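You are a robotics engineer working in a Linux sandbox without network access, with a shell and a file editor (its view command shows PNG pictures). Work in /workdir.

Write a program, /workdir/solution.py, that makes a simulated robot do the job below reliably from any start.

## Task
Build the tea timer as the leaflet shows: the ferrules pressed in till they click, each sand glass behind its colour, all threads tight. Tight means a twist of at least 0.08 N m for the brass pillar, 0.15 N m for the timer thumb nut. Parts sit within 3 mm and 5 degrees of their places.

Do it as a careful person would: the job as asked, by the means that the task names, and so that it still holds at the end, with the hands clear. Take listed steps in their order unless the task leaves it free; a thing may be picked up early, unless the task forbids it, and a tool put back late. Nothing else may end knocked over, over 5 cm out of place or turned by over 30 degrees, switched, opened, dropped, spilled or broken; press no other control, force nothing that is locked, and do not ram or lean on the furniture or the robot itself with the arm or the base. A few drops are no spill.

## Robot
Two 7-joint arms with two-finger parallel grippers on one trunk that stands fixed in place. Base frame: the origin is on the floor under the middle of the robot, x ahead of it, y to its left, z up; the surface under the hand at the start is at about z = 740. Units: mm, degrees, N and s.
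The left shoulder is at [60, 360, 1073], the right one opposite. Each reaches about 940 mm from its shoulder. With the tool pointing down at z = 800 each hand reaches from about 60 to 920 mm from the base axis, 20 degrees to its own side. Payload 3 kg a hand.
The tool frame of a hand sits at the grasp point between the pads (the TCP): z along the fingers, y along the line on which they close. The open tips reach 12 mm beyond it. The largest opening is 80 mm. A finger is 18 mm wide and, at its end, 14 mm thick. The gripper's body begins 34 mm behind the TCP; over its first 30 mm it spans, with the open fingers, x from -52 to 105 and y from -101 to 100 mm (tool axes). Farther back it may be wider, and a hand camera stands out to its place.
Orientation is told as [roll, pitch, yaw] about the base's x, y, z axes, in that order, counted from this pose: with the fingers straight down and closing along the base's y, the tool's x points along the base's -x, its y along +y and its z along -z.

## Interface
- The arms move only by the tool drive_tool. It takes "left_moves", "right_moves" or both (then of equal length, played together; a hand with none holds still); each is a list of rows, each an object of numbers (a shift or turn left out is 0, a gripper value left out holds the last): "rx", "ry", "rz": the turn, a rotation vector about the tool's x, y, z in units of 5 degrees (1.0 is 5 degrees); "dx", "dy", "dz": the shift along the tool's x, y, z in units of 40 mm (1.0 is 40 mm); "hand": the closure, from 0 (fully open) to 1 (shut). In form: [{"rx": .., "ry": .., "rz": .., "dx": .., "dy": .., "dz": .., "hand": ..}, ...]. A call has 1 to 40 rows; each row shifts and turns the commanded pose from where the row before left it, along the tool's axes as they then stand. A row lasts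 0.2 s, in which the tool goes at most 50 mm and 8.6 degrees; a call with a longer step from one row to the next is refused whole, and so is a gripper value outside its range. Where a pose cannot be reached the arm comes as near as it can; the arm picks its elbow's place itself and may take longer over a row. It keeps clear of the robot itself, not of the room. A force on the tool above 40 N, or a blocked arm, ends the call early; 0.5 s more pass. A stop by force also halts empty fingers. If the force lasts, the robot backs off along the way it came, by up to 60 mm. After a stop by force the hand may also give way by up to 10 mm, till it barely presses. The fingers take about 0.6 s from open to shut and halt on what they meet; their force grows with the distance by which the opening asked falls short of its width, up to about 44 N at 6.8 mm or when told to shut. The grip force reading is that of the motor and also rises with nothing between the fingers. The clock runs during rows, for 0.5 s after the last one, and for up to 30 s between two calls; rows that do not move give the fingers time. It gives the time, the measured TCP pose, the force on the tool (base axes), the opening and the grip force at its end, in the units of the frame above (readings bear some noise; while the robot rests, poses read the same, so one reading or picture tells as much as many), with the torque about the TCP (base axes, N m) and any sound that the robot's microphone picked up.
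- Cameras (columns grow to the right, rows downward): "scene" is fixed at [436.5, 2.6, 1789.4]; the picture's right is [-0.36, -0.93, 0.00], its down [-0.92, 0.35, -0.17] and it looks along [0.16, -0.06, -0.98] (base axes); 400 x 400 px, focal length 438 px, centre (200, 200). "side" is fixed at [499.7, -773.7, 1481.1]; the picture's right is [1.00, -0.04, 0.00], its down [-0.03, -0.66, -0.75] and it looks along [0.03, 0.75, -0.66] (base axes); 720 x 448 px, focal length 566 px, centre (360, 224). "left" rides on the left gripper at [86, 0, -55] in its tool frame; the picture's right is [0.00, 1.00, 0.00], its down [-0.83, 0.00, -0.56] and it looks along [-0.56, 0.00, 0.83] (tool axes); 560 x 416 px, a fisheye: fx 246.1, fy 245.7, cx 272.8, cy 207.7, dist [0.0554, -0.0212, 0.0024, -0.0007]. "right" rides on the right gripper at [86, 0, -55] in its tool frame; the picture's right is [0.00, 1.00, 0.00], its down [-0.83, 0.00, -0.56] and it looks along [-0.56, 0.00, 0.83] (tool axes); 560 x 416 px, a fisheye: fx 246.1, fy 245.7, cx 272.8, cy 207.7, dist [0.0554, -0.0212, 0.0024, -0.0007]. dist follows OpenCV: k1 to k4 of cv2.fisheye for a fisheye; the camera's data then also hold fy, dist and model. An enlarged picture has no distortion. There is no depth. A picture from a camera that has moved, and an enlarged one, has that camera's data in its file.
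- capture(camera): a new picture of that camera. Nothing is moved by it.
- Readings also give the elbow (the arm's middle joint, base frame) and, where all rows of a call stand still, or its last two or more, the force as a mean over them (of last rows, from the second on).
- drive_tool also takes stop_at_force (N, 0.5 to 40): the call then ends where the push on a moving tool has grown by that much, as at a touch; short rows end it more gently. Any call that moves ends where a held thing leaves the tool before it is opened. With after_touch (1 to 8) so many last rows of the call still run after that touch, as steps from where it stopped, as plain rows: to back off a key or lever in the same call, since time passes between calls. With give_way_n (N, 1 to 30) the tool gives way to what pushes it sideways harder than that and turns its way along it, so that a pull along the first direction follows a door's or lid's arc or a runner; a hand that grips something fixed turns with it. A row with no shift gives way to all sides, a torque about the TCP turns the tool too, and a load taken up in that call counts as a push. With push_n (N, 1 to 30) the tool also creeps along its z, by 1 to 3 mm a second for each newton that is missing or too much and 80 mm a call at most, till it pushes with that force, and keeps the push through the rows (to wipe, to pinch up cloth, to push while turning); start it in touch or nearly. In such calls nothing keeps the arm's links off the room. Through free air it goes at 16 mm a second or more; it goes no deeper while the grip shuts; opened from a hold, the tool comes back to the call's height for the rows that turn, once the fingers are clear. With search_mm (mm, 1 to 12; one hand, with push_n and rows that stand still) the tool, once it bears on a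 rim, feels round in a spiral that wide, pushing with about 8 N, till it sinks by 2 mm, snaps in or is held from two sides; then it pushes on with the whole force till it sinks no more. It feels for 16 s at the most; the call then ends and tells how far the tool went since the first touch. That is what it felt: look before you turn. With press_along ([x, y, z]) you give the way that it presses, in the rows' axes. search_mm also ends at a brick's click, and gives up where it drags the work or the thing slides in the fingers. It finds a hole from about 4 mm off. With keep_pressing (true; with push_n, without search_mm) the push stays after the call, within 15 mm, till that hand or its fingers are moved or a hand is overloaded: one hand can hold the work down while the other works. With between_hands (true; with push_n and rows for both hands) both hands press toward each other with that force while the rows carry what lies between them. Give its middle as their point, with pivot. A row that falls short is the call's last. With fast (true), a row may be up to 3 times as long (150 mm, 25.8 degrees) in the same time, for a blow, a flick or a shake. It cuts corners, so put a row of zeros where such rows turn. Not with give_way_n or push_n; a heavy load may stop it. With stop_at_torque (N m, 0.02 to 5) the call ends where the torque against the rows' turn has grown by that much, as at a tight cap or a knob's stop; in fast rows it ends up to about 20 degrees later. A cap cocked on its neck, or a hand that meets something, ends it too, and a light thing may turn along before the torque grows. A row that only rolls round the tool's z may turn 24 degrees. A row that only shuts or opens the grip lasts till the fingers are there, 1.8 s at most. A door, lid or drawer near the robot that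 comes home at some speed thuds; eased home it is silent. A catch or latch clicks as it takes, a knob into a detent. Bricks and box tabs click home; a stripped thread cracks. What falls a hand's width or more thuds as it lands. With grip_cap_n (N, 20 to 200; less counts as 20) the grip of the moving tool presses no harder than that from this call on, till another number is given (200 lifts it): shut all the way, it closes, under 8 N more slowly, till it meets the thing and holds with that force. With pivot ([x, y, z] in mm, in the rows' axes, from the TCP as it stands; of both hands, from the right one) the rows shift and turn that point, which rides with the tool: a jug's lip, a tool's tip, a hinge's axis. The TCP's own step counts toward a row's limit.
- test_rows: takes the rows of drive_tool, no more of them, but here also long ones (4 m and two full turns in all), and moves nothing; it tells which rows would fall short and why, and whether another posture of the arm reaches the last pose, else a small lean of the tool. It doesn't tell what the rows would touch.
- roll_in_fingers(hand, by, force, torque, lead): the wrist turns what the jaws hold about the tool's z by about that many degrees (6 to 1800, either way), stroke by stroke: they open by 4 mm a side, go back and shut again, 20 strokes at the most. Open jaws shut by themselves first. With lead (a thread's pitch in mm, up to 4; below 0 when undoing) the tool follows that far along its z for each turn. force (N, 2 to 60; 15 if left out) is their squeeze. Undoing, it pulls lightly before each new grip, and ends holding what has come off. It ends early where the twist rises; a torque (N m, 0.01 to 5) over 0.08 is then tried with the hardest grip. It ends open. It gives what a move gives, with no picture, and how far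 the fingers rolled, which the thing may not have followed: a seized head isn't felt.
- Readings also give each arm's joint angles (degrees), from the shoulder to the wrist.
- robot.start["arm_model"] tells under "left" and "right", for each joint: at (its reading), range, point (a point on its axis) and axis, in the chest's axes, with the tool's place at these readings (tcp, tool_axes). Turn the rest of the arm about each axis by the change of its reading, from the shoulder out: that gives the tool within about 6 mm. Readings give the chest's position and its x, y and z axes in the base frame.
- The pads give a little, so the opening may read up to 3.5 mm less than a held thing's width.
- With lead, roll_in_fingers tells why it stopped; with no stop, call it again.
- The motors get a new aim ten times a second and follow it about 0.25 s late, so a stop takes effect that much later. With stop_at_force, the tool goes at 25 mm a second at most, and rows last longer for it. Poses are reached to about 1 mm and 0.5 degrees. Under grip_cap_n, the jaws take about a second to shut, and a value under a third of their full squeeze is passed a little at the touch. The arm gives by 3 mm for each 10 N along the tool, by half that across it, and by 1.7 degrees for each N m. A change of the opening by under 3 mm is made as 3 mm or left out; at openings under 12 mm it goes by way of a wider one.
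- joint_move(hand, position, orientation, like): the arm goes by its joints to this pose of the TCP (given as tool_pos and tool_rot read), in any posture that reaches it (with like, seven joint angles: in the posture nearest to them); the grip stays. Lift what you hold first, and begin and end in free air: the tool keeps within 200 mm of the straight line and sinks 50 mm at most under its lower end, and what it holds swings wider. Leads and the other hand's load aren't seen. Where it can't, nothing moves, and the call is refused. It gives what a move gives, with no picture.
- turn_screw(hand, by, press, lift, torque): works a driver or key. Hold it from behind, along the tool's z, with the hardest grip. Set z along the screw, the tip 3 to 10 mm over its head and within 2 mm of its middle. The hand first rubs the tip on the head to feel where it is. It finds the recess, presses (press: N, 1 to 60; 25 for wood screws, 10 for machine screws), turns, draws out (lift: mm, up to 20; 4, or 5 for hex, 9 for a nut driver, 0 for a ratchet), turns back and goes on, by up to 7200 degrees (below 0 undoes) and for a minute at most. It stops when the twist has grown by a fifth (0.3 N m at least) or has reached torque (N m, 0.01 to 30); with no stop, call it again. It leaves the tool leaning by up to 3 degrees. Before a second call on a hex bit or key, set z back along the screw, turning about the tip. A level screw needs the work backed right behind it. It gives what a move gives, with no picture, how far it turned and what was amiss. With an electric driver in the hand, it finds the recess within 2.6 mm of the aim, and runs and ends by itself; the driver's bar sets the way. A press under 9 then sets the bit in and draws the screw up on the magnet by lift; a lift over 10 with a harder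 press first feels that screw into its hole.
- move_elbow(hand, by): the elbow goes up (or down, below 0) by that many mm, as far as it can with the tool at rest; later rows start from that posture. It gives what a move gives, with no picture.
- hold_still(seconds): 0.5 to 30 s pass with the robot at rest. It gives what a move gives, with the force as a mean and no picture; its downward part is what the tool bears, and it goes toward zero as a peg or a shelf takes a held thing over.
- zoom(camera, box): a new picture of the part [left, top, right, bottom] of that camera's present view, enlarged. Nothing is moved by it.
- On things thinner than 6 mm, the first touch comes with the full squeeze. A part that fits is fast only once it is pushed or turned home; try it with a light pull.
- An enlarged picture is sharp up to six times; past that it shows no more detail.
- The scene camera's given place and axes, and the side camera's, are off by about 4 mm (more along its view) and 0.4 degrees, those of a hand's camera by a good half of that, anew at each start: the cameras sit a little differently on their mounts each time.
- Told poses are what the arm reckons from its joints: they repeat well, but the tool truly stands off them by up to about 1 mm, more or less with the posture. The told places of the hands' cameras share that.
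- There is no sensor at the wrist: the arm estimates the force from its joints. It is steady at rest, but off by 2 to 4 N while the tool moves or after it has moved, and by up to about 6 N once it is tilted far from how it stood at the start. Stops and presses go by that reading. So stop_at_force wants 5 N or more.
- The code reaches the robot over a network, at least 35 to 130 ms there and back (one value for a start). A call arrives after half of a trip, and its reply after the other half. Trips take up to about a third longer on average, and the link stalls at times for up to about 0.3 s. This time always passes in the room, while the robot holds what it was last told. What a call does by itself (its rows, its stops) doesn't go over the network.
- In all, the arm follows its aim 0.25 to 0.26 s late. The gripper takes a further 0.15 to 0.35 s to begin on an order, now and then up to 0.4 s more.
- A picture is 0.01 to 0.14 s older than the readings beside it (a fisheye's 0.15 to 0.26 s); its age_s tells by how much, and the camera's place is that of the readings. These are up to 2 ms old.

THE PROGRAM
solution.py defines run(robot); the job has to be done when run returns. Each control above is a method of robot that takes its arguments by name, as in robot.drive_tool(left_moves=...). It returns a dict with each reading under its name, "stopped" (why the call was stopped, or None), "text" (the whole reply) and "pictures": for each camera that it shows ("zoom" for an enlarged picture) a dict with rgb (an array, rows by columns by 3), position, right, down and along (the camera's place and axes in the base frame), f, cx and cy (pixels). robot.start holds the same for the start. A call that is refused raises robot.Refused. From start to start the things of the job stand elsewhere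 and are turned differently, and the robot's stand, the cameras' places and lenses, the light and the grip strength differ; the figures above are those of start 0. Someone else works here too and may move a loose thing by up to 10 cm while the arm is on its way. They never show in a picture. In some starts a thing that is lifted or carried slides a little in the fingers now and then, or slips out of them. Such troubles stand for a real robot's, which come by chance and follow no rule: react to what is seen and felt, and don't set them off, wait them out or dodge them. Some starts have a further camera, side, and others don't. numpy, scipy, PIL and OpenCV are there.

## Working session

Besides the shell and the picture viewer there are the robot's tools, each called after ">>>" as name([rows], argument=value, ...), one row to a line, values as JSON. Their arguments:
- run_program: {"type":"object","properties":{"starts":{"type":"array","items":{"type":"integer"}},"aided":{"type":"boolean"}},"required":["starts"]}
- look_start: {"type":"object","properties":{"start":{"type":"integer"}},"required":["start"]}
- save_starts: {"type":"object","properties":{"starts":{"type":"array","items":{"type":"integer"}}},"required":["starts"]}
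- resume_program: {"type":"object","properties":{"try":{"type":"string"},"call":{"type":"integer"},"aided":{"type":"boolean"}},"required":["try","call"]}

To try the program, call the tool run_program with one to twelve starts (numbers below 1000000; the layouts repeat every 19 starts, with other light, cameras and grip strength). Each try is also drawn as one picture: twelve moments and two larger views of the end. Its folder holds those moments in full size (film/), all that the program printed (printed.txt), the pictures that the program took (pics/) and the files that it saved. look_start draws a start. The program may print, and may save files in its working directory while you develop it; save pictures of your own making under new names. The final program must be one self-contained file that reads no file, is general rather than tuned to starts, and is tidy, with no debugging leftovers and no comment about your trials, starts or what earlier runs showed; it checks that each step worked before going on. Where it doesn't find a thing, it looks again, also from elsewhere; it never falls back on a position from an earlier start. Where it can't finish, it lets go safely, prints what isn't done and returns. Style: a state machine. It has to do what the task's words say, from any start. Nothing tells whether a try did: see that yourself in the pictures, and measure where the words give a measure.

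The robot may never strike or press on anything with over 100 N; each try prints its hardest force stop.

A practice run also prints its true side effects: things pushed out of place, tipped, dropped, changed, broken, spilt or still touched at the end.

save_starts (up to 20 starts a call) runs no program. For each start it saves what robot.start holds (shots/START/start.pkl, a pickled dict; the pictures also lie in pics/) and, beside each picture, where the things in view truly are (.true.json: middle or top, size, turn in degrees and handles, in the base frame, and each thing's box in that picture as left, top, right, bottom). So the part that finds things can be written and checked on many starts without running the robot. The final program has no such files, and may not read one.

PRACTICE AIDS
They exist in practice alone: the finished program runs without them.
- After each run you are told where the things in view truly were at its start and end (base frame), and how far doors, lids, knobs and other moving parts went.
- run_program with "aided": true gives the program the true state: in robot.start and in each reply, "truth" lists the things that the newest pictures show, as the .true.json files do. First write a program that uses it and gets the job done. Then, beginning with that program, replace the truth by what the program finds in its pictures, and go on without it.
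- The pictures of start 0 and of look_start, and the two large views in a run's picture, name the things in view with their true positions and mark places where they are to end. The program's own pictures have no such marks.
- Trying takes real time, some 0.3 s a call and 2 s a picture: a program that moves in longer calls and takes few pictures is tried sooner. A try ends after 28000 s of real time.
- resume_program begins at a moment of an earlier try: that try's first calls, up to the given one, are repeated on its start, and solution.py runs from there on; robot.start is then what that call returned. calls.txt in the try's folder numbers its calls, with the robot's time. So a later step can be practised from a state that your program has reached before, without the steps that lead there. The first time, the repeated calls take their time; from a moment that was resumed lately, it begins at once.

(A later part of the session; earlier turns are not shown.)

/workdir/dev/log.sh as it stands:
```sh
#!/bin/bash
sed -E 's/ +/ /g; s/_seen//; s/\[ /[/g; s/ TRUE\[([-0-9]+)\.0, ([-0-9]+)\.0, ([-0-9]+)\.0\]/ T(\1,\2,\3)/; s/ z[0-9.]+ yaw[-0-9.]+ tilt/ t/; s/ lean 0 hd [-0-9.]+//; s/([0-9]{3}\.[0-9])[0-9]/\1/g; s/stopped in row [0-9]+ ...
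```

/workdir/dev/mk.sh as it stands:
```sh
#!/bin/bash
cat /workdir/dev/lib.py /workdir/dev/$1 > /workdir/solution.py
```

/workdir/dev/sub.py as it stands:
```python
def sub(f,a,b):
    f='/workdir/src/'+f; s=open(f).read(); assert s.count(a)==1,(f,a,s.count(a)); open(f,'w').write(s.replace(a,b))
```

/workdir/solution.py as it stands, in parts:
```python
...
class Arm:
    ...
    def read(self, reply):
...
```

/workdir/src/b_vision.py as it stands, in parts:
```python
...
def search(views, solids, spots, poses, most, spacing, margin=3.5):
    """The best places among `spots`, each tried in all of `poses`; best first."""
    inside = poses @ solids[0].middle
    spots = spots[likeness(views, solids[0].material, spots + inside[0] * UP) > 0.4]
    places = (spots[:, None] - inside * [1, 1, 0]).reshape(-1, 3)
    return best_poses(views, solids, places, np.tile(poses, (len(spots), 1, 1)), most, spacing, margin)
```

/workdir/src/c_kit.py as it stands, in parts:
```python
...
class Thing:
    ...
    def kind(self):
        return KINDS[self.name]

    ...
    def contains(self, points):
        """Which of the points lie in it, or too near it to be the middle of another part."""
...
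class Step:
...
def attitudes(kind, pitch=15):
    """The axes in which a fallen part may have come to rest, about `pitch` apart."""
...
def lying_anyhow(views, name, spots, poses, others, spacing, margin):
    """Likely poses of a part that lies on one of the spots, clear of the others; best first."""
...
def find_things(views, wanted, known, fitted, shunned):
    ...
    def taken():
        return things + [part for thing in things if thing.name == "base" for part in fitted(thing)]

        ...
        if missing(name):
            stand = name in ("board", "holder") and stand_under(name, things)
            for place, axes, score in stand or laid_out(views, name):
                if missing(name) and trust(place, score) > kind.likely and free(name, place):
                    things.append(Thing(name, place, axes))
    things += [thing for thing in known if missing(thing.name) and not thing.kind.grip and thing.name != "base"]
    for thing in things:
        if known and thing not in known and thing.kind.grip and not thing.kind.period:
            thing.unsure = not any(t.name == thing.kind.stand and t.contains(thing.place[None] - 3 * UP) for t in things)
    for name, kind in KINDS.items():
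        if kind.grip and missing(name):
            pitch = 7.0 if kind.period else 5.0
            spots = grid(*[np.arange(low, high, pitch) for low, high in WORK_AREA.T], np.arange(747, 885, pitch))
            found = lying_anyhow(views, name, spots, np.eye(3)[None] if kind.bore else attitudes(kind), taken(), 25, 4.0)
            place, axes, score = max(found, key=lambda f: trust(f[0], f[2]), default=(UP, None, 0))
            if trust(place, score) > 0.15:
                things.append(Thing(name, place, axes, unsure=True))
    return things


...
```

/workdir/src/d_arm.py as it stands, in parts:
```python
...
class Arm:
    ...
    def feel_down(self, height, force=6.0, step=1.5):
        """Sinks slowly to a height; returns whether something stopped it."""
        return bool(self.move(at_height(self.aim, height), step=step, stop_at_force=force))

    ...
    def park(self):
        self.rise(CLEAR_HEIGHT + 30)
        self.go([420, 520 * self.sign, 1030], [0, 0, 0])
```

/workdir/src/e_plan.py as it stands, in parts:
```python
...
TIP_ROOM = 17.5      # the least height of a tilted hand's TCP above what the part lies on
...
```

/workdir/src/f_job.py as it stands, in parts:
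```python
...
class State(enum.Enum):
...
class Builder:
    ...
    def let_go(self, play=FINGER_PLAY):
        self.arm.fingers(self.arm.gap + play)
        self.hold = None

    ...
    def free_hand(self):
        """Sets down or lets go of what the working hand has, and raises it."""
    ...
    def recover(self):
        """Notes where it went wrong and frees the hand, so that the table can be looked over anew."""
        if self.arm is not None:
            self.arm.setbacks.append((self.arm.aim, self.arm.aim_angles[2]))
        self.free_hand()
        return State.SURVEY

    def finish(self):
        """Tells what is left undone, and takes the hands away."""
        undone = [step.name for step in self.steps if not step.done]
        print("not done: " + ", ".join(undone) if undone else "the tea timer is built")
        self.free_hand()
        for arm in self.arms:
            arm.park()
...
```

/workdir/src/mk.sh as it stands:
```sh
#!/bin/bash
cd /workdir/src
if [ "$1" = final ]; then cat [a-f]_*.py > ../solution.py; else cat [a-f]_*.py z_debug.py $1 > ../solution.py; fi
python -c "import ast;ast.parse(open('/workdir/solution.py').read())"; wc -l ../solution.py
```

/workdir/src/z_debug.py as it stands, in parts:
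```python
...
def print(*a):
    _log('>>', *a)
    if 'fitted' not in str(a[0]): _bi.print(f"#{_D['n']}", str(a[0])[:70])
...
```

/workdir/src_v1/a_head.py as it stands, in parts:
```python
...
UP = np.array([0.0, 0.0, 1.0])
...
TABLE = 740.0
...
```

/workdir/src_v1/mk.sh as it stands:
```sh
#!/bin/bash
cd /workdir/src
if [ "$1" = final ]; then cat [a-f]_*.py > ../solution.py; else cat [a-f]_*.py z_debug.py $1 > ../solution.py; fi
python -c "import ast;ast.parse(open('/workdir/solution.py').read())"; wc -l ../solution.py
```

>>> run_program(starts=[108,109,110,111,112,113,114,119])

```text
start 108: the program ran to its end; ended at 1304 s after 521 calls; force stops 1, the hardest at 42 N; side effects: none; picture: runs/024_start108/film.png
truly, at the start (base frame, mm): timer base middle [689.0, 50.0, 756.0], turned 75.0 degrees; green sand glass middle [651.0, 321.0, 791.0], turned -81.0 degrees; yellow sand glass middle [659.0, 267.0, 791.0], turned -81.0 degrees; red sand glass middle [642.0, 375.0, 791.0], turned -81.0 degrees; walnut bar middle [501.0, -267.0, 747.0], turned -101.0 degrees; brass pillar middle [656.0, -115.0, 804.0], turned -98.0 degrees; timer thumb nut middle [503.0, -62.0, 748.0], turned 113.0 degrees; brass pillar middle [645.0, -194.0, 804.0], turned -98.0 degrees; timer thumb nut middle [540.0, 43.0, 748.0], turned 58.0 degrees; brass ferrule middle [488.0, 217.0, 749.0], turned -61.0 degrees; brass ferrule middle [437.0, 226.0, 749.0], turned -79.0 degrees; brass ferrule middle [680.0, 198.0, 749.0], turned -89.0 degrees; glass holder middle [651.0, 321.0, 752.0], turned -81.0 degrees; pillar board middle [650.0, -154.0, 750.0], turned -98.0 degrees
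truly, at the end (base frame, mm): timer base middle [687.0, 50.0, 756.0], turned 74.0 degrees; green sand glass middle [672.0, 16.0, 804.0], turned -128.0 degrees; yellow sand glass middle [682.0, 52.0, 804.0], turned -158.0 degrees; red sand glass middle [692.0, 88.0, 804.0], turned -172.0 degrees; walnut bar middle [681.0, 51.0, 852.0], turned -106.0 degrees; brass pillar middle [660.0, -23.0, 816.0], turned -55.0 degrees; timer thumb nut middle [660.0, -23.0, 867.0], turned 143.0 degrees; brass pillar middle [703.0, 127.0, 816.0], turned -83.0 degrees; timer thumb nut middle [703.0, 127.0, 867.0], turned -26.0 degrees; brass ferrule middle [671.0, 17.0, 764.0], turned 22.0 degrees; brass ferrule middle [682.0, 52.0, 764.0], turned -50.0 degrees; brass ferrule middle [692.0, 88.0, 764.0], turned -142.0 degrees; caddy middle [450.0, -830.0, 775.0], turned 0.0 degrees; glass holder middle [651.0, 321.0, 752.0], turned -81.0 degrees
#247 grasp: the ferrule is not in the fingers
#518 the tea timer is built
#521 END t=1304 undone 0 surveys 2 mem 243MB

start 109: the program ran to its end; ended at 1255 s after 499 calls; force stops 0; side effects: none; picture: runs/024_start109/film.png
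truly, at the start (base frame, mm): timer base middle [694.0, -39.0, 756.0], turned 51.0 degrees; green sand glass middle [728.0, 203.0, 791.0], turned -73.0 degrees; yellow sand glass middle [744.0, 150.0, 791.0], turned -73.0 degrees; red sand glass middle [712.0, 255.0, 791.0], turned -73.0 degrees; walnut bar middle [501.0, -39.0, 747.0], turned 109.0 degrees; brass pillar middle [605.0, -241.0, 804.0], turned -65.0 degrees; timer thumb nut middle [722.0, -363.0, 748.0], turned -92.0 degrees; brass pillar middle [639.0, -314.0, 804.0], turned -65.0 degrees; timer thumb nut middle [774.0, -193.0, 748.0], turned 138.0 degrees; brass ferrule middle [558.0, 105.0, 749.0], turned -108.0 degrees; brass ferrule middle [503.0, 118.0, 749.0], turned -79.0 degrees; brass ferrule middle [586.0, 191.0, 749.0], turned -44.0 degrees; pillar board middle [622.0, -278.0, 750.0], turned -65.0 degrees; glass holder middle [728.0, 203.0, 752.0], turned -73.0 degrees
truly, at the end (base frame, mm): timer base middle [693.0, -38.0, 756.0], turned 51.0 degrees; green sand glass middle [666.0, -64.0, 804.0], turned 38.0 degrees; yellow sand glass middle [688.0, -35.0, 804.0], turned -167.0 degrees; red sand glass middle [712.0, -6.0, 804.0], turned 178.0 degrees; walnut bar middle [688.0, -35.0, 852.0], turned 51.0 degrees; brass pillar middle [640.0, -95.0, 816.0], turned -69.0 degrees; timer thumb nut middle [738.0, 26.0, 867.0], turned -28.0 degrees; brass pillar middle [738.0, 26.0, 816.0], turned -39.0 degrees; timer thumb nut middle [640.0, -95.0, 867.0], turned 165.0 degrees; brass ferrule middle [665.0, -63.0, 764.0], turned -48.0 degrees; brass ferrule middle [689.0, -35.0, 764.0], turned -63.0 degrees; brass ferrule middle [712.0, -6.0, 764.0], turned -164.0 degrees; pillar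 board middle [622.0, -278.0, 750.0], turned -66.0 degrees
#496 the tea timer is built
#499 END t=1255 undone 0 surveys 1 mem 231MB

start 110: the program ran to its end; ended at 1259 s after 466 calls; force stops 2, the hardest at 40 N; side effects: none; picture: runs/024_start110/film.png
truly, at the start (base frame, mm): timer base middle [503.0, -6.0, 756.0], turned 3.0 degrees; green sand glass middle [718.0, 250.0, 791.0], turned -70.0 degrees; yellow sand glass middle [736.0, 198.0, 791.0], turned -70.0 degrees; red sand glass middle [699.0, 301.0, 791.0], turned -70.0 degrees; walnut bar middle [619.0, -300.0, 747.0], turned -92.0 degrees; brass pillar middle [715.0, -241.0, 804.0], turned -66.0 degrees; timer thumb nut middle [506.0, -168.0, 748.0], turned 86.0 degrees; brass pillar middle [748.0, -314.0, 804.0], turned -66.0 degrees; timer thumb nut middle [539.0, -87.0, 748.0], turned 37.0 degrees; brass ferrule middle [551.0, 133.0, 749.0], turned 118.0 degrees; brass ferrule middle [640.0, 101.0, 749.0], turned -85.0 degrees; brass ferrule middle [475.0, 273.0, 749.0], turned -94.0 degrees; pillar board middle [731.0, -277.0, 750.0], turned -66.0 degrees; glass holder middle [718.0, 250.0, 752.0], turned -70.0 degrees
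truly, at the end (base frame, mm): timer base middle [502.0, -6.0, 756.0], turned 3.0 degrees; green sand glass middle [465.0, -3.0, 804.0], turned -12.0 degrees; yellow sand glass middle [502.0, -1.0, 804.0], turned -22.0 degrees; red sand glass middle [539.0, 1.0, 804.0], turned 133.0 degrees; walnut bar middle [501.0, -1.0, 852.0], turned -177.0 degrees; brass pillar middle [424.0, -4.0, 816.0], turned -68.0 degrees; timer thumb nut middle [424.0, -4.0, 867.0], turned 96.0 degrees; brass pillar middle [580.0, 3.0, 816.0], turned -37.0 degrees; timer thumb nut middle [580.0, 3.0, 867.0], turned -12.0 degrees; brass ferrule middle [465.0, -2.0, 764.0], turned 81.0 degrees; brass ferrule middle [502.0, 0.0, 764.0], turned -133.0 degrees; brass ferrule middle [539.0, 1.0, 764.0], turned 95.0 degrees; caddy middle [450.0, -880.0, 775.0], turned 0.0 degrees
#463 the tea timer is built
#466 END t=1259 undone 0 surveys 1 mem 228MB

start 111: the program ran to its end; ended at 1266 s after 479 calls; force stops 0; side effects: none; picture: runs/024_start111/film.png
truly, at the start (base frame, mm): timer base middle [570.0, -86.0, 756.0], turned -168.0 degrees; green sand glass middle [685.0, 168.0, 791.0], turned -85.0 degrees; yellow sand glass middle [690.0, 113.0, 791.0], turned -85.0 degrees; red sand glass middle [680.0, 223.0, 791.0], turned -85.0 degrees; walnut bar middle [776.0, -389.0, 747.0], turned -86.0 degrees; brass pillar middle [672.0, -266.0, 804.0], turned -97.0 degrees; timer thumb nut middle [494.0, 25.0, 748.0], turned 91.0 degrees; brass pillar middle [662.0, -346.0, 804.0], turned -97.0 degrees; timer thumb nut middle [374.0, -120.0, 748.0], turned -162.0 degrees; brass ferrule middle [624.0, 29.0, 749.0], turned -113.0 degrees; brass ferrule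 middle [565.0, 123.0, 749.0], turned 44.0 degrees; brass ferrule middle [396.0, 181.0, 749.0], turned 157.0 degrees; glass holder middle [685.0, 168.0, 752.0], turned -85.0 degrees; pillar board middle [667.0, -306.0, 750.0], turned -97.0 degrees
truly, at the end (base frame, mm): timer base middle [568.0, -87.0, 756.0], turned -169.0 degrees; green sand glass middle [606.0, -85.0, 804.0], turned 176.0 degrees; yellow sand glass middle [570.0, -93.0, 804.0], turned -38.0 degrees; red sand glass middle [533.0, -100.0, 804.0], turned -53.0 degrees; walnut bar middle [570.0, -93.0, 852.0], turned -169.0 degrees; brass pillar middle [646.0, -77.0, 816.0], turned -80.0 degrees; timer thumb nut middle [646.0, -77.0, 867.0], turned 86.0 degrees; brass pillar middle [493.0, -108.0, 816.0], turned -30.0 degrees; timer thumb nut middle [493.0, -108.0, 867.0], turned 159.0 degrees; brass ferrule middle [533.0, -100.0, 764.0], turned 179.0 degrees; brass ferrule middle [570.0, -93.0, 764.0], turned 60.0 degrees; brass ferrule middle [606.0, -85.0, 764.0], turned 63.0 degrees; pillar board middle [667.0, -306.0, 750.0], turned -97.0 degrees; caddy middle [450.0, -880.0, 775.0], turned 0.0 degrees
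#476 the tea timer is built
#479 END t=1266 undone 0 surveys 1 mem 228MB

start 112: the program ran to its end; ended at 1608 s after 664 calls; force stops 0; side effects: none; picture: runs/024_start112/film.png
truly, at the start (base frame, mm): timer base middle [769.0, -50.0, 756.0], turned -172.0 degrees; green sand glass middle [819.0, 131.0, 791.0], turned -114.0 degrees; yellow sand glass middle [796.0, 81.0, 791.0], turned -114.0 degrees; red sand glass middle [842.0, 181.0, 791.0], turned -114.0 degrees; walnut bar middle [552.0, -196.0, 747.0], turned 16.0 degrees; brass pillar middle [825.0, -222.0, 804.0], turned -114.0 degrees; timer thumb nut middle [701.0, 80.0, 748.0], turned 162.0 degrees; brass pillar middle [794.0, -295.0, 804.0], turned -114.0 degrees; timer thumb nut middle [548.0, -62.0, 748.0], turned 10.0 degrees; brass ferrule middle [564.0, 104.0, 749.0], turned -88.0 degrees; brass ferrule middle [662.0, 186.0, 749.0], turned -97.0 degrees; brass ferrule middle [585.0, 275.0, 749.0], turned -117.0 degrees; pillar board middle [809.0, -259.0, 750.0], turned -114.0 degrees; glass holder middle [819.0, 131.0, 752.0], turned -114.0 degrees
truly, at the end (base frame, mm): timer base middle [685.0, -77.0, 756.0], turned -172.0 degrees; green sand glass middle [723.0, -78.0, 804.0], turned -152.0 degrees; yellow sand glass middle [686.0, -83.0, 804.0], turned -106.0 degrees; red sand glass middle [650.0, -87.0, 804.0], turned -102.0 degrees; walnut bar middle [687.0, -83.0, 852.0], turned 8.0 degrees; brass pillar middle [609.0, -93.0, 816.0], turned -57.0 degrees; timer thumb nut middle [763.0, -72.0, 867.0], turned 112.0 degrees; brass pillar middle [763.0, -72.0, 816.0], turned -94.0 degrees; timer thumb nut middle [609.0, -93.0, 867.0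], turned -24.0 degrees; brass ferrule middle [723.0, -78.0, 764.0], turned 66.0 degrees; brass ferrule middle [649.0, -88.0, 764.0], turned -100.0 degrees; brass ferrule middle [686.0, -83.0, 764.0], turned -114.0 degrees
#283 grasp: the part slipped out of the left hand
#358 rescue: the part slipped out of the right hand
#661 the tea timer is built
#664 END t=1608 undone 0 surveys 4 mem 245MB

start 113: the program ran to its end; ended at 1243 s after 491 calls; force stops 2, the hardest at 41 N; side effects: none; picture: runs/024_start113/film.png
truly, at the start (base frame, mm): timer base middle [706.0, -190.0, 756.0], turned 24.0 degrees; green sand glass middle [731.0, 56.0, 791.0], turned -98.0 degrees; yellow sand glass middle [723.0, 1.0, 791.0], turned -98.0 degrees; red sand glass middle [738.0, 110.0, 791.0], turned -98.0 degrees; walnut bar middle [517.0, -366.0, 747.0], turned -98.0 degrees; brass pillar middle [795.0, -327.0, 804.0], turned -86.0 degrees; timer thumb nut middle [512.0, -100.0, 748.0], turned 172.0 degrees; brass pillar middle [801.0, -407.0, 804.0], turned -86.0 degrees; timer thumb nut middle [620.0, -41.0, 748.0], turned 141.0 degrees; brass ferrule middle [609.0, 38.0, 749.0], turned 124.0 degrees; brass ferrule middle [519.0, -6.0, 749.0], turned -64.0 degrees; brass ferrule middle [497.0, 135.0, 749.0], turned 116.0 degrees; glass holder middle [731.0, 56.0, 752.0], turned -98.0 degrees
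truly, at the end (base frame, mm): timer base middle [705.0, -190.0, 756.0], turned 24.0 degrees; green sand glass middle [668.0, -200.0, 804.0], turned -123.0 degrees; yellow sand glass middle [702.0, -184.0, 804.0], turned -113.0 degrees; red sand glass middle [737.0, -169.0, 804.0], turned -88.0 degrees; walnut bar middle [702.0, -185.0, 852.0], turned -156.0 degrees; brass pillar middle [631.0, -217.0, 816.0], turned -97.0 degrees; timer thumb nut middle [631.0, -217.0, 867.0], turned 161.0 degrees; brass pillar middle [773.0, -152.0, 816.0], turned -61.0 degrees; timer thumb nut middle [773.0, -152.0, 867.0], turned 140.0 degrees; brass ferrule middle [736.0, -169.0, 764.0], turned -98.0 degrees; brass ferrule middle [702.0, -184.0, 764.0], turned -6.0 degrees; brass ferrule middle [669.0, -200.0, 764.0], turned 95.0 degrees
#173 grasp: the ferrule is not in the fingers
#488 the tea timer is built
#491 END t=1243 undone 0 surveys 2 mem 244MB

start 114: the program ran to its end; ended at 1261 s after 492 calls; force stops 2, the hardest at 41 N; side effects: none; picture: runs/024_start114/film.png
truly, at the start (base frame, mm): timer base middle [484.0, -165.0, 756.0], turned 138.0 degrees; green sand glass middle [711.0, 87.0, 791.0], turned -78.0 degrees; yellow sand glass middle [722.0, 33.0, 791.0], turned -78.0 degrees; red sand glass middle [699.0, 141.0, 791.0], turned -78.0 degrees; walnut bar middle [721.0, -163.0, 747.0], turned 33.0 degrees; brass pillar middle [755.0, -304.0, 804.0], turned -67.0 degrees; timer thumb nut middle [679.0, -58.0, 748.0], turned -147.0 degrees; brass pillar middle [786.0, -377.0, 804.0], turned -67.0 degrees; timer thumb nut middle [555.0, -41.0, 748.0], turned -106.0 degrees; brass ferrule middle [609.0, 48.0,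 749.0], turned -77.0 degrees; brass ferrule middle [484.0, 86.0, 749.0], turned 75.0 degrees; brass ferrule middle [479.0, 179.0, 749.0], turned -159.0 degrees; glass holder middle [711.0, 87.0, 752.0], turned -78.0 degrees; pillar board middle [770.0, -341.0, 750.0], turned -67.0 degrees
truly, at the end (base frame, mm): timer base middle [481.0, -170.0, 756.0], turned 135.0 degrees; green sand glass middle [503.0, -200.0, 804.0], turned -89.0 degrees; yellow sand glass middle [477.0, -174.0, 804.0], turned -82.0 degrees; red sand glass middle [451.0, -148.0, 804.0], turned -90.0 degrees; walnut bar middle [477.0, -175.0, 852.0], turned -45.0 degrees; brass pillar middle [421.0, -119.0, 816.0], turned -38.0 degrees; timer thumb nut middle [532.0, -229.0, 867.0], turned 93.0 degrees; brass pillar middle [532.0, -229.0, 816.0], turned -15.0 degrees; timer thumb nut middle [421.0, -119.0, 867.0], turned -131.0 degrees; brass ferrule middle [451.0, -148.0, 764.0], turned -137.0 degrees; brass ferrule middle [503.0, -200.0, 764.0], turned 170.0 degrees; brass ferrule middle [477.0, -174.0, 764.0], turned 171.0 degrees
#489 the tea timer is built
#492 END t=1261 undone 0 surveys 1 mem 227MB

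start 119: the program ran to its end; ended at 1391 s after 537 calls; force stops 3, the hardest at 42 N; side effects: none; picture: runs/024_start119/film.png
truly, at the start (base frame, mm): timer base middle [729.0, -53.0, 756.0], turned -176.0 degrees; green sand glass middle [835.0, 159.0, 791.0], turned -67.0 degrees; yellow sand glass middle [856.0, 108.0, 791.0], turned -67.0 degrees; red sand glass middle [814.0, 210.0, 791.0], turned -67.0 degrees; walnut bar middle [505.0, -193.0, 747.0], turned 2.0 degrees; brass pillar middle [728.0, -207.0, 804.0], turned -51.0 degrees; timer thumb nut middle [583.0, -67.0, 748.0], turned -97.0 degrees; brass pillar middle [779.0, -269.0, 804.0], turned -51.0 degrees; timer thumb nut middle [543.0, -23.0, 748.0], turned 167.0 degrees; brass ferrule middle [644.0, 40.0, 749.0], turned -113.0 degrees; brass ferrule middle [609.0, 105.0, 749.0], turned -87.0 degrees; brass ferrule middle [551.0, 248.0, 749.0], turned 74.0 degrees; pillar board middle [754.0, -238.0, 750.0], turned -51.0 degrees; glass holder middle [835.0, 159.0, 752.0], turned -67.0 degrees
truly, at the end (base frame, mm): timer base middle [717.0, -81.0, 756.0], turned 146.0 degrees; green sand glass middle [744.0, -107.0, 804.0], turned -85.0 degrees; yellow sand glass middle [714.0, -87.0, 804.0], turned -98.0 degrees; red sand glass middle [683.0, -66.0, 804.0], turned -70.0 degrees; walnut bar middle [714.0, -87.0, 852.0], turned -34.0 degrees; brass pillar middle [649.0, -43.0, 816.0], turned -34.0 degrees; timer thumb nut middle [649.0, -43.0, 867.0], turned -33.0 degrees; brass pillar middle [778.0, -130.0, 816.0], turned -5.0 degrees; timer thumb nut middle [778.0, -130.0, 867.0], turned 115.0 degrees; brass ferrule middle [713.0, -86.0,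 764.0], turned 57.0 degrees; brass ferrule middle [744.0, -107.0, 764.0], turned 16.0 degrees; brass ferrule middle [683.0, -65.0, 764.0], turned 50.0 degrees
#534 the tea timer is built
#537 END t=1391 undone 0 surveys 2 mem 246MB
```

View /workdir/runs/024_start119/film.png

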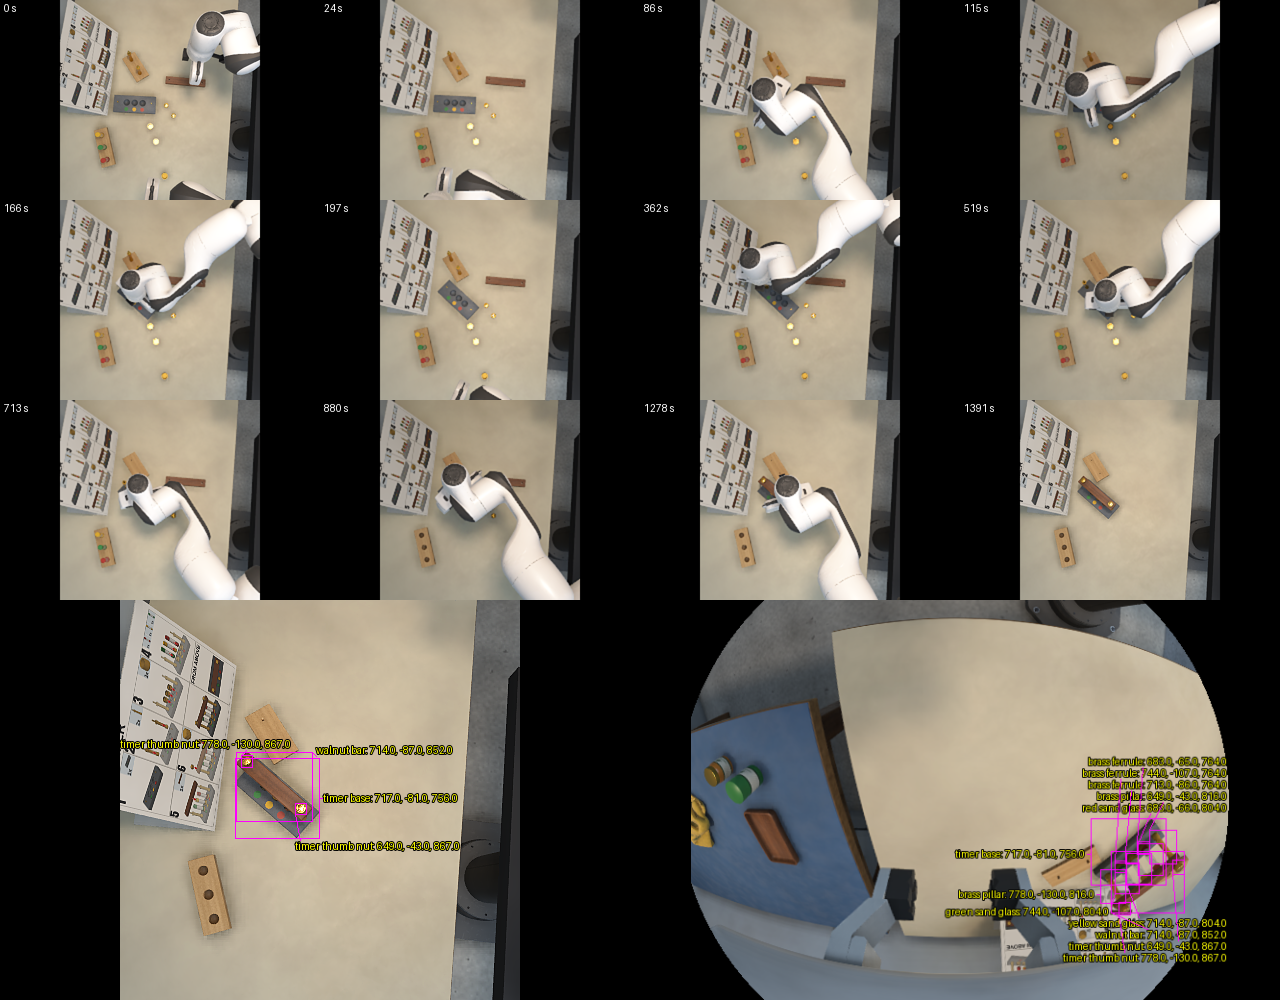

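```bash
cd /workdir; dev/log.sh 024_start112 | awk '/#27[0-9]/{f=1} /#44[0-9]/{f=0} f' | cut -c1-170 | head -50; grep -c "bring" runs/024_*/log.txt | tr '\n' ' '
```

```text
 #272 base: [685.8 -75.96] -171.6 sc0.97
 #272 sunk: ferrule mid[686.7 -82.12 764.7] z755.8 sc0.97
>> ferrule fitted
 #272 630s inspect: CHOOSE right
 #272 630s choose: ferrule 37 left cost 29 angles [0. 0. -35.] open 40
 #278 standing: ferrule mid[661.7 184.0 749.6] z740.7 sc0.84
 #283 655 drive p[661.4, 184.1, 910.9] F[0.1, -0.1, -1.0] gap 0.0 the held thing left the tool; the commanded pose is now the measured one ['heard: thud']
>> grasp: the part slipped out of the left hand
 #310 690s survey: base(686,-76) bar(557,-199) green(824,130) red g(845,180) yello(800,79) nut(705,79) nut(552,-64) board(813,-261) holde(823,130) ferru(710,144,749,l0?) 
 #310 690s calibrate: CHOOSE
 #310 690s choose: EXAMINE
 #322 examine_views: ferrule mid[710.3 144.5 749.5] z758.6 lean 178 hd 157.0 sc0.86 way 0.225
 #322 710s choose: RESCUE
 #329 733s lift: left cost 7 at [710.3 144.5 757.5 ] [0. -24. -45.] gap 26.0
 #334 750 drive p[419.6, -49.0, 756.9] F[-0.9, -2.2, 1.4] gap 26.0 TOUCH row 32 
 #336 753s set_down: [420. -40. 740.] [0.6 50.1 -89.8]
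 #336 753s choose: EXAMINE
 #350 examine_views: ferrule mid[420.6 -43.09 753.6] z753.9 lean 91 hd 90.4 sc0.92 way 0.111
 #350 775s choose: RESCUE
 #358 799 drive p[419.9, -39.5, 914.9] F[-1.1, 0.3, -0.5] gap 0.0 the held thing left the tool; the commanded pose is now the measured one ['heard: thud']
>> rescue: the part slipped out of the right hand
 #384 832s survey: base(686,-76) bar(557,-199) green(824,130) red g(845,180) yello(800,79) nut(705,79) nut(552,-64) board(813,-261) holde(823,130) ferru(415,36,749,l0?) l
 #384 832s calibrate: CHOOSE
 #384 832s choose: EXAMINE
 #396 examine_views: ferrule mid[415.6 36.66 749. ] z740.0 sc0.85 way 0.260
 #396 853s choose: ferrule 37 left cost 29 angles [0. 0. -60.] open 40
 #400 standing: ferrule mid[415.4 36.7 749.3] z740.3 sc0.80
 #408 base: [685.4 -76.72] -171.9 sc0.98
 #410 held: foot [-0.2 0. 20.67] -> [0.29 -0.25 20.75] turn [0.04 1.19 -0. ] gap 26.0 mid[650.3 -87.67 912.0] sc[0.87 0.87 0.16 0.14]
 #413 base: [684.4 -77.04] -171.9 sc0.81
 #415 889s bring: miss [0.43 0.15 -0.06] off [-0.43 0.15] lean 0.2
 #416 891 drive p[648.9, -87.5, 777.4] F[0.0, -2.0, -0.2] gap 26.0 TOUCH row 9 
 #417 892s insert: INSPECT
 #422 base: [685.2 -76.79] -171.9 sc0.98
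 #422 sunk: ferrule mid[649.3 -87.93 765.3] z756.3 sc0.98
 #422 898s inspect: PRESS left
 #426 907 drive p[649.9, -88.6, 786.6] F[-0.4, -0.1, 3.0] gap 0.0 TOUCH row 13 
 #428 911 drive p[649.6, -87.7, 785.4] F[-0.5, -0.7, 4.0] gap 0.0 TOUCH row 13 ['heard: snap']
 #434 base: [685.0 -76.89] -172.0 sc0.97
 #434 sunk: ferrule mid[649.0 -87.97 764.7 ] z755.7 sc0.97
>> ferrule fitted
 #434 919s inspect: CHOOSE left
 #434 919s choose: green glass -37 left cost 6 angles [0. -12. 20.] open 34
 #439 standing: green glass mid[818.7 129.0 790.9] z746.0 sc0.93
runs/024_start108/log.txt:11 runs/024_start109/log.txt:16 runs/024_start110/log.txt:11 runs/024_start111/log.txt:12 runs/024_start112/log.txt:14 runs/024_start113/log.txt:12 runs/024_start114/log.txt:16 runs/024_start119/log.txt:15 
```

```bash
cd /workdir; cat > dev/r3.py <<'EOF'
import sys,re,glob
for f in sorted(sum([glob.glob(f'/workdir/runs/{p}*/log.txt') for p in sys.argv[1:]],[])):
    out=[];cur=None;n=[]
    for l in open(f):
        m=re.search(r'choose: (pillar|ferrule|nut|bar|\w+ glass) (\S+) +(\w*) ?(left|right) cost (\d+) angles \[(.*)\]',l)
        if m: cur=f"{m[1]} {m[2]} {m[4][0]} t{m[6].split()[1]}"; n=[]
        m=re.search(r'bring: .* off \[(.*)\] lean',l)
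        if m: n.append(','.join('%.1f'%float(x) for x in m[1].split()))
        if 'insert: INSPECT' in l and len(n)>1: out.append(f'{cur}: {len(n)} ->({n[-1]})')
    print(f.split('/')[-2][4:],'; '.join(out))
EOF
python dev/r3.py 019 023 024
```

```text
start42 green glass -37 l t0.: 2 ->(-0.6,-0.2)
start44 
start48 ferrule -37 r t0.: 12 ->(-1.9,-0.1); nut -78.0 r t0.: 12 ->(-2.1,0.2); nut 78.0 l t-12.: 2 ->(-0.3,-0.0)
start5 ferrule 37 l t12.: 2 ->(-1.4,-0.1)
start51 ferrule 37 l t12.: 2 ->(-1.0,0.0)
start56 ferrule 0 r t0.: 6 ->(0.2,1.0); nut -78.0 r t0.: 2 ->(-1.7,0.5)
start7 ferrule 37 l t12.: 2 ->(-0.4,-0.3); yellow glass 0 l t0.: 2 ->(-1.4,0.4)
start8 ferrule -37 l t0.: 2 ->(-1.3,-0.1); ferrule 37 l t0.: 3 ->(1.2,0.1); nut -78.0 r t0.: 2 ->(-1.0,1.1)
start100 
start101 red glass 37 l t0.: 2 ->(-0.1,-0.3)
start102 bar 0 l t0.: 2 ->(-1.4,0.2); nut 78.0 l t0.: 2 ->(-0.5,0.2)
start103 green glass -37 l t0.: 2 ->(0.3,-0.2)
start104 nut -78.0 r t0.: 2 ->(-0.5,-0.8)
start105 nut -78.0 r t0.: 2 ->(-1.1,0.5)
start106 ferrule -37 r t0.: 2 ->(-1.0,-0.2); ferrule 0 r t0.: 2 ->(-0.8,-0.5)
start107 ferrule -37 l t0.: 3 ->(1.4,0.6); yellow glass 0 l t0.: 2 ->(-1.1,-0.0)
start108 
start109 ferrule -37 r t0.: 5 ->(-0.6,1.0); nut -78.0 r t0.: 2 ->(-1.2,0.9)
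start110 
start111 nut -78.0 l t0.: 2 ->(-0.5,-0.1)
start112 bar 0 r t0.: 2 ->(-2.0,-0.0); nut -78.0 r t0.: 2 ->(-0.9,-0.4); nut 78.0 r t-12.: 2 ->(-1.2,-0.5)
start113 nut -78.0 r t0.: 2 ->(-1.4,0.2)
start114 ferrule -37 r t0.: 3 ->(1.2,-0.9); green glass -37 l t0.: 2 ->(-1.0,-0.0); yellow glass 0 l t0.: 2 ->(-1.5,0.1); nut -78.0 r t0.: 2 ->(-1.2,0.3)
start119 ferrule 37 l t0.: 2 ->(-1.2,-0.1); red glass 37 l t0.: 2 ->(-1.4,0.3); nut -78.0 r t0.: 2 ->(-1.3,-0.7); nut 78.0 l t0.: 2 ->(-1.2,0.6)
```

```bash
cd /workdir; src/mk.sh final; python -m pyflakes solution.py 2>&1 | head; awk 'length>120{print FILENAME":"FNR": "length}' src/[a-f]_*.py; python - <<'EOF'
import ast,re,collections
src=open('/workdir/solution.py').read(); t=ast.parse(src)
names=set()
for n in ast.walk(t):
    if isinstance(n,(ast.FunctionDef,ast.ClassDef)): names.add(n.name)
    if isinstance(n,ast.Name) and isinstance(n.ctx,ast.Store): names.add(n.id)
    if isinstance(n,ast.Attribute) and isinstance(n.ctx,ast.Store): names.add(n.attr)
    if isinstance(n,ast.arg): names.add(n.arg)
print([n for n in names if len(re.findall(r'\b'+n+r'\b',src))<2])
EOF
grep -n "#" solution.py | grep -v "^[0-9]*:# ---" | cut -c1-150 | head -70
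```

```text
1722 ../solution.py
python3.13: No module named pyflakes
src/c_kit.py:273: 121
src/c_kit.py:278: 121
['inspect', 'survey', 'screw', 'find', 'recover', 'align', 'examine', 'move_base', 'finish', 'rescue', 'choose', 'insert', '__post_init__', 'set_aside']
66:# How much a pixel looks like a material, from its log lightness, yellowness
67:# and redness against the table's.
78:# Where a picture is so overexposed that the table is plain white, even walnut is only a pale tint.
326:    solids: list            # how it looks as it is laid out
327:    points: np.ndarray      # the room that it takes
329:    rest: float = TABLE     # the height of its origin as it is laid out
330:    period: float = 0.0     # the turn after which it looks the same; 0 if it is round
331:    grip: float = 0.0       # the height above its foot at which it is held; 0 if it is not a part
332:    width: float = 0.0      # its width there
333:    squeeze: float = 200.0  # the most that the fingers may press it with
334:    whole: list = None      # how it looks in the open, if that differs
335:    held: list = None       # how it looks in the hand, if that differs
336:    sunk: list = None       # how it looks in its slot, if that differs
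337:    core: np.ndarray = None  # points that lie well inside its material
338:    bore: tuple = None      # the height of its hollow end, the hollow's radius and the rim's
339:    stand: str = None       # what it is laid out on, if not on the table
340:    likely: float = 0.42    # the least contrast at which it counts as seen from above
348:        self.range = max(30, self.height / 2)  # how far from where it is thought to be a stray one is sought
366:# In the order in which they are looked for: the plainest first.
407:    unsure: bool = False    # it may lie anyhow, and wants a look from all round
408:    examined: bool = False  # its pose comes from such a look
456:    along: float         # its slot's place along the base
457:    entry: float         # where it meets the rim or the stud's tip
458:    landed: float        # where it rests once it has been put in
459:    home: float          # where it ends
460:    torque: float = 0.0  # the twist that it is screwed to
691:    if best.kind.bore:  # a stubby part looks much the same in many attitudes
743:CLEAR_HEIGHT = 915.0  # at this height of the TCP, the upright hand passes over everything
785:        self.setbacks = []  # the places and yaws at which something went wrong in the present step
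927:LEAST_REACH, EASY_REACH, FULL_REACH = 235.0, 665.0, 702.0  # from the shoulder to the wrist
928:BASE_REACH = 840.0   # an arm works on the base only if that stands this near to its shoulder
929:FINGER_PLAY = 14.0   # how much wider than a part the fingers open round it
930:TIP_ROOM = 17.5      # the least height of a tilted hand's TCP above what the part lies on
931:LOOK_RISE = 75.0     # how far above its grip a standing part is looked at
932:HOVER = 15.0         # how far above its slot a held part waits while the base is looked at
933:CARRY_HEIGHT = 903.0  # the hand and what it holds travel above this
934:SOCKET_GRIP = 60.5   # the opening at which the fingertips fit into the outer sockets
935:EASY_GRASP = 12.0    # below this cost, a grasp has room to spare
936:TIGHT_SPOT = 30.0    # a cost above this calls for another way
937:BY_WAY_OF_TABLE = 200.0  # the cost of a grasp with which a part can only be moved, not fitted
1098:    parts = [thing for thing in parts if thing.examined] or parts  # a stray one may be in the way
1121:    handle = Thing("nut", top, part.axes) if part.kind.period else part  # the bar is only looked at, from any side
1274:MOST_TROUBLES = 10  # in one step of the leaflet
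1275:MOST_STATES = 120   # in one step of the leaflet
1276:# Where a part is tried beside its slot's middle, along the tool's x and y. The camera is least sure of x.
1305:    # What is known
1329:    # Shared moves
1431:    # States
1682:            far_enough = left < 500  # it takes two of three signs: the strokes' stop, their sum, and a test
```

```bash
cd /workdir; cat > /tmp/e.py <<'EOF'
exec(open('/workdir/dev/sub.py').read())
sub('c_kit.py','''            thing.unsure = not any(t.name == thing.kind.stand and t.contains(thing.place[None] - 3 * UP) for t in things)
''','''            stands = [t for t in things if t.name == thing.kind.stand]
            thing.unsure = not any(stand.contains(thing.place[None] - 3 * UP) for stand in stands)
''')
sub('c_kit.py','''            found = lying_anyhow(views, name, spots, np.eye(3)[None] if kind.bore else attitudes(kind), taken(), 25, 4.0)
''','''            poses = np.eye(3)[None] if kind.bore else attitudes(kind)
            found = lying_anyhow(views, name, spots, poses, taken(), 25, 4.0)
''')
sub('f_job.py','''        self.free_hand()
        for arm in self.arms:
            arm.park()
        return State.END
''','''        try:
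            self.free_hand()
        except (Trouble, self.robot.Refused):
            self.arm.feel_down(TABLE + TIP_ROOM, step=4)
            self.let_go()
        for arm in self.arms:
            arm.park()
        return State.END
''')
s=open('/workdir/dev/drop.py').read()
import re
s=re.sub(r"_TESTS = .*","_TESTS = {k: ['pillar']*4 for k in (20,22,25,3,9,14)}",s)
open('/workdir/dev/drop2.py','w').write(s)
EOF
python /tmp/e.py; src/mk.sh ../dev/drop2.py
```

```text
1857 ../solution.py
```

>>> run_program(starts=[20,22,25,9], aided=true)

```text
start 20: the program ran to its end; ended at 1058 s after 572 calls; force stops 0; side effects: timer pillar0 was dropped, not set down; timer pillar1 was dropped, not set down; picture: runs/025_start20/film.png
truly, at the start (base frame, mm): timer base middle [505.0, -101.0, 756.0], turned 0.0 degrees; green sand glass middle [734.0, 99.0, 791.0], turned -100.0 degrees; yellow sand glass middle [725.0, 45.0, 791.0], turned -100.0 degrees; red sand glass middle [743.0, 153.0, 791.0], turned -100.0 degrees; walnut bar middle [749.0, -89.0, 747.0], turned -178.0 degrees; brass pillar middle [763.0, -234.0, 804.0], turned -88.0 degrees; timer thumb nut middle [637.0, -164.0, 748.0], turned 90.0 degrees; brass pillar middle [766.0, -314.0, 804.0], turned -88.0 degrees; timer thumb nut middle [513.0, -310.0, 748.0], turned 158.0 degrees; brass ferrule middle [672.0, -24.0, 749.0], turned -133.0 degrees; brass ferrule middle [542.0, 140.0, 749.0], turned -169.0 degrees; brass ferrule middle [653.0, 276.0, 749.0], turned -87.0 degrees; glass holder middle [734.0, 99.0, 752.0], turned -100.0 degrees; pillar board middle [764.0, -274.0, 750.0], turned -88.0 degrees
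truly, at the end (base frame, mm): timer base middle [505.0, -101.0, 756.0], turned 0.0 degrees; green sand glass middle [734.0, 99.0, 791.0], turned -100.0 degrees; yellow sand glass middle [725.0, 45.0, 791.0], turned -100.0 degrees; red sand glass middle [743.0, 153.0, 791.0], turned -100.0 degrees; walnut bar middle [762.0, -62.0, 747.0], turned -180.0 degrees; brass pillar middle [419.0, 62.0, 794.0], turned -5.0 degrees; timer thumb nut middle [637.0, -164.0, 748.0], turned 90.0 degrees; brass pillar middle [499.0, 261.0, 794.0], turned -172.0 degrees; timer thumb nut middle [513.0, -310.0, 748.0], turned 158.0 degrees; brass ferrule middle [671.0, -23.0, 749.0], turned -132.0 degrees; brass ferrule middle [542.0, 140.0, 749.0], turned -169.0 degrees; brass ferrule middle [653.0, 276.0, 749.0], turned -87.0 degrees
#88 align: TEST DROP pillar
#200 TEST OK
#213 align: TEST DROP pillar
#302 TEST OK
#315 align: TEST DROP pillar
#365 rescue: the part slipped out of the right hand
#421 TEST OK
#435 align: TEST DROP pillar
#481 rescue: the part slipped out of the right hand
#567 TEST OK
#567 the tea timer is built
#572 END t=1058 undone 0 surveys 7 mem 283MB

start 22: the program ran to its end; ended at 1321 s after 725 calls; force stops 0; side effects: timer pillar1 was dropped, not set down; timer pillar0 was dropped, not set down; picture: runs/025_start22/film.png
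truly, at the start (base frame, mm): timer base middle [575.0, -41.0, 756.0], turned -12.0 degrees; green sand glass middle [686.0, 163.0, 791.0], turned -77.0 degrees; yellow sand glass middle [698.0, 110.0, 791.0], turned -77.0 degrees; red sand glass middle [673.0, 217.0, 791.0], turned -77.0 degrees; walnut bar middle [388.0, -198.0, 747.0], turned -2.0 degrees; brass pillar middle [650.0, -167.0, 804.0], turned -83.0 degrees; timer thumb nut middle [754.0, -161.0, 748.0], turned 9.0 degrees; brass pillar middle [661.0, -246.0, 804.0], turned -83.0 degrees; timer thumb nut middle [641.0, -328.0, 748.0], turned -27.0 degrees; brass ferrule middle [598.0, 50.0, 749.0], turned -93.0 degrees; brass ferrule middle [544.0, 163.0, 749.0], turned -8.0 degrees; brass ferrule middle [581.0, 309.0, 749.0], turned -63.0 degrees; pillar board middle [655.0, -207.0, 750.0], turned -83.0 degrees; glass holder middle [686.0, 163.0, 752.0], turned -77.0 degrees; leaflet middle [905.0, 84.0, 873.0], turned -88.0 degrees
truly, at the end (base frame, mm): timer base middle [575.0, -41.0, 756.0], turned -12.0 degrees; green sand glass middle [686.0, 164.0, 791.0], turned -77.0 degrees; yellow sand glass middle [698.0, 110.0, 791.0], turned -77.0 degrees; red sand glass middle [673.0, 218.0, 791.0], turned -77.0 degrees; walnut bar middle [388.0, -198.0, 747.0], turned -2.0 degrees; brass pillar middle [411.0, 127.0, 794.0], turned -122.0 degrees; timer thumb nut middle [754.0, -161.0, 748.0], turned 9.0 degrees; brass pillar middle [500.0, -341.0, 794.0], turned -15.0 degrees; timer thumb nut middle [641.0, -328.0, 748.0], turned -27.0 degrees; brass ferrule middle [598.0, 50.0, 749.0], turned -93.0 degrees; brass ferrule middle [544.0, 163.0, 749.0], turned -8.0 degrees; brass ferrule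 middle [581.0, 309.0, 749.0], turned -63.0 degrees; glass holder middle [686.0, 164.0, 752.0], turned -77.0 degrees; caddy middle [450.0, -880.0, 775.0], turned 0.0 degrees
#88 align: TEST DROP pillar
#199 TEST OK
#212 align: TEST DROP pillar
#388 TEST OK
#401 align: TEST DROP pillar
#438 examine: no pillar lies where one was thought to be
#538 TEST OK
#551 align: TEST DROP pillar
#588 examine: no pillar lies where one was thought to be
#624 examine: no pillar lies where one was thought to be
#692 examine: the left arm did not arrive
#697 survey: the left arm did not arrive
#701 survey: the left arm did not arrive
#705 survey: the left arm did not arrive
#709 survey: the left arm did not arrive
#713 survey: the left arm did not arrive
#717 survey: the left arm did not arrive
#721 survey: the left arm did not arrive
#721 not done: pillar
#725 finish: the left arm did not arrive
#725 END t=1321 undone 1 surveys 15 mem 284MB

start 25: the program ran to its end; ended at 1064 s after 644 calls; force stops 0; side effects: none; picture: runs/025_start25/film.png
truly, at the start (base frame, mm): timer base middle [723.0, -75.0, 756.0], turned 76.0 degrees; green sand glass middle [719.0, 157.0, 791.0], turned -98.0 degrees; yellow sand glass middle [711.0, 103.0, 791.0], turned -98.0 degrees; red sand glass middle [726.0, 212.0, 791.0], turned -98.0 degrees; walnut bar middle [526.0, -196.0, 747.0], turned -50.0 degrees; brass pillar middle [764.0, -242.0, 804.0], turned -74.0 degrees; timer thumb nut middle [636.0, -215.0, 748.0], turned 168.0 degrees; brass pillar middle [786.0, -319.0, 804.0], turned -74.0 degrees; timer thumb nut middle [621.0, -405.0, 748.0], turned 90.0 degrees; brass ferrule middle [534.0, -39.0, 749.0], turned -128.0 degrees; brass ferrule middle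 [603.0, 100.0, 749.0], turned -82.0 degrees; brass ferrule middle [565.0, 174.0, 749.0], turned 155.0 degrees; glass holder middle [719.0, 157.0, 752.0], turned -98.0 degrees; pillar board middle [775.0, -280.0, 750.0], turned -74.0 degrees
truly, at the end (base frame, mm): timer base middle [723.0, -75.0, 756.0], turned 76.0 degrees; green sand glass middle [719.0, 157.0, 791.0], turned -98.0 degrees; yellow sand glass middle [711.0, 103.0, 791.0], turned -98.0 degrees; red sand glass middle [726.0, 212.0, 791.0], turned -98.0 degrees; walnut bar middle [526.0, -196.0, 747.0], turned -50.0 degrees; brass pillar middle [417.0, 40.0, 794.0], turned 9.0 degrees; timer thumb nut middle [636.0, -215.0, 748.0], turned 168.0 degrees; brass pillar middle [906.0, -314.0, 749.0], turned -152.0 degrees; timer thumb nut middle [621.0, -405.0, 748.0], turned 90.0 degrees; brass ferrule middle [534.0, -39.0, 749.0], turned -128.0 degrees; brass ferrule middle [603.0, 100.0, 749.0], turned -82.0 degrees; brass ferrule middle [565.0, 174.0, 749.0], turned 155.0 degrees
#88 align: TEST DROP pillar
#125 examine: no pillar lies where one was thought to be
#248 TEST OK
#258 grasp: the part slipped out of the right hand
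#296 examine: no pillar lies where one was thought to be
#344 align: TEST DROP pillar
#381 rescue: the fallen pillar cannot be reached
#419 examine: no pillar lies where one was thought to be
#455 rescue: the fallen pillar cannot be reached
#492 rescue: the fallen pillar cannot be reached
#529 rescue: the fallen pillar cannot be reached
#566 rescue: the fallen pillar cannot be reached
#603 rescue: the fallen pillar cannot be reached
#640 rescue: the fallen pillar cannot be reached
#640 not done: pillar, pillar, pillar
#644 END t=1064 undone 3 surveys 13 mem 281MB

start 9: the program ran to its end; ended at 1384 s after 819 calls; force stops 0; side effects: timer pillar1 on the floor; timer pillar1 was dropped, not set down; picture: runs/025_start9/film.png
truly, at the start (base frame, mm): timer base middle [440.0, 95.0, 756.0], turned 90.0 degrees; green sand glass middle [713.0, 150.0, 791.0], turned -69.0 degrees; yellow sand glass middle [733.0, 98.0, 791.0], turned -69.0 degrees; red sand glass middle [694.0, 201.0, 791.0], turned -69.0 degrees; walnut bar middle [683.0, -285.0, 747.0], turned 90.0 degrees; brass pillar middle [784.0, -117.0, 804.0], turned -91.0 degrees; timer thumb nut middle [734.0, -42.0, 748.0], turned 11.0 degrees; brass pillar middle [784.0, -197.0, 804.0], turned -91.0 degrees; timer thumb nut middle [623.0, -49.0, 748.0], turned 17.0 degrees; brass ferrule middle [534.0, 20.0, 749.0], turned 18.0 degrees; brass ferrule middle [588.0, 107.0, 749.0], turned -58.0 degrees; brass ferrule middle [675.0, 291.0, 749.0], turned -123.0 degrees; glass holder middle [713.0, 150.0, 752.0], turned -69.0 degrees; pillar board middle [784.0, -157.0, 750.0], turned -91.0 degrees
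truly, at the end (base frame, mm): timer base middle [440.0, 95.0, 756.0], turned 90.0 degrees; green sand glass middle [713.0, 150.0, 791.0], turned -69.0 degrees; yellow sand glass middle [733.0, 98.0, 791.0], turned -69.0 degrees; red sand glass middle [694.0, 201.0, 791.0], turned -69.0 degrees; walnut bar middle [683.0, -285.0, 747.0], turned 90.0 degrees; brass pillar middle [784.0, -117.0, 804.0], turned -91.0 degrees; timer thumb nut middle [734.0, -42.0, 748.0], turned 11.0 degrees; brass pillar middle [292.0, -302.0, 9.0], turned -10.0 degrees; timer thumb nut middle [623.0, -49.0, 748.0], turned 17.0 degrees; brass ferrule middle [533.0, 20.0, 749.0], turned 19.0 degrees; brass ferrule middle [588.0, 107.0, 749.0], turned -58.0 degrees; brass ferrule middle [675.0, 291.0, 749.0], turned -123.0 degrees; caddy middle [500.0, -880.0, 775.0], turned 0.0 degrees
#89 align: TEST DROP pillar
#203 TEST OK
#216 align: TEST DROP pillar
#302 TEST OK
#315 align: TEST DROP pillar
#352 examine: no pillar lies where one was thought to be
#437 TEST OK
#450 align: TEST DROP pillar
#487 examine: no pillar lies where one was thought to be
#523 examine: no pillar lies where one was thought to be
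#560 examine: no pillar lies where one was thought to be
#597 examine: no pillar lies where one was thought to be
#634 examine: no pillar lies where one was thought to be
#671 examine: no pillar lies where one was thought to be
#707 examine: no pillar lies where one was thought to be
#743 examine: no pillar lies where one was thought to be
#779 examine: no pillar lies where one was thought to be
#815 examine: no pillar lies where one was thought to be
#815 not done: pillar
#819 END t=1384 undone 1 surveys 15 mem 287MB
```

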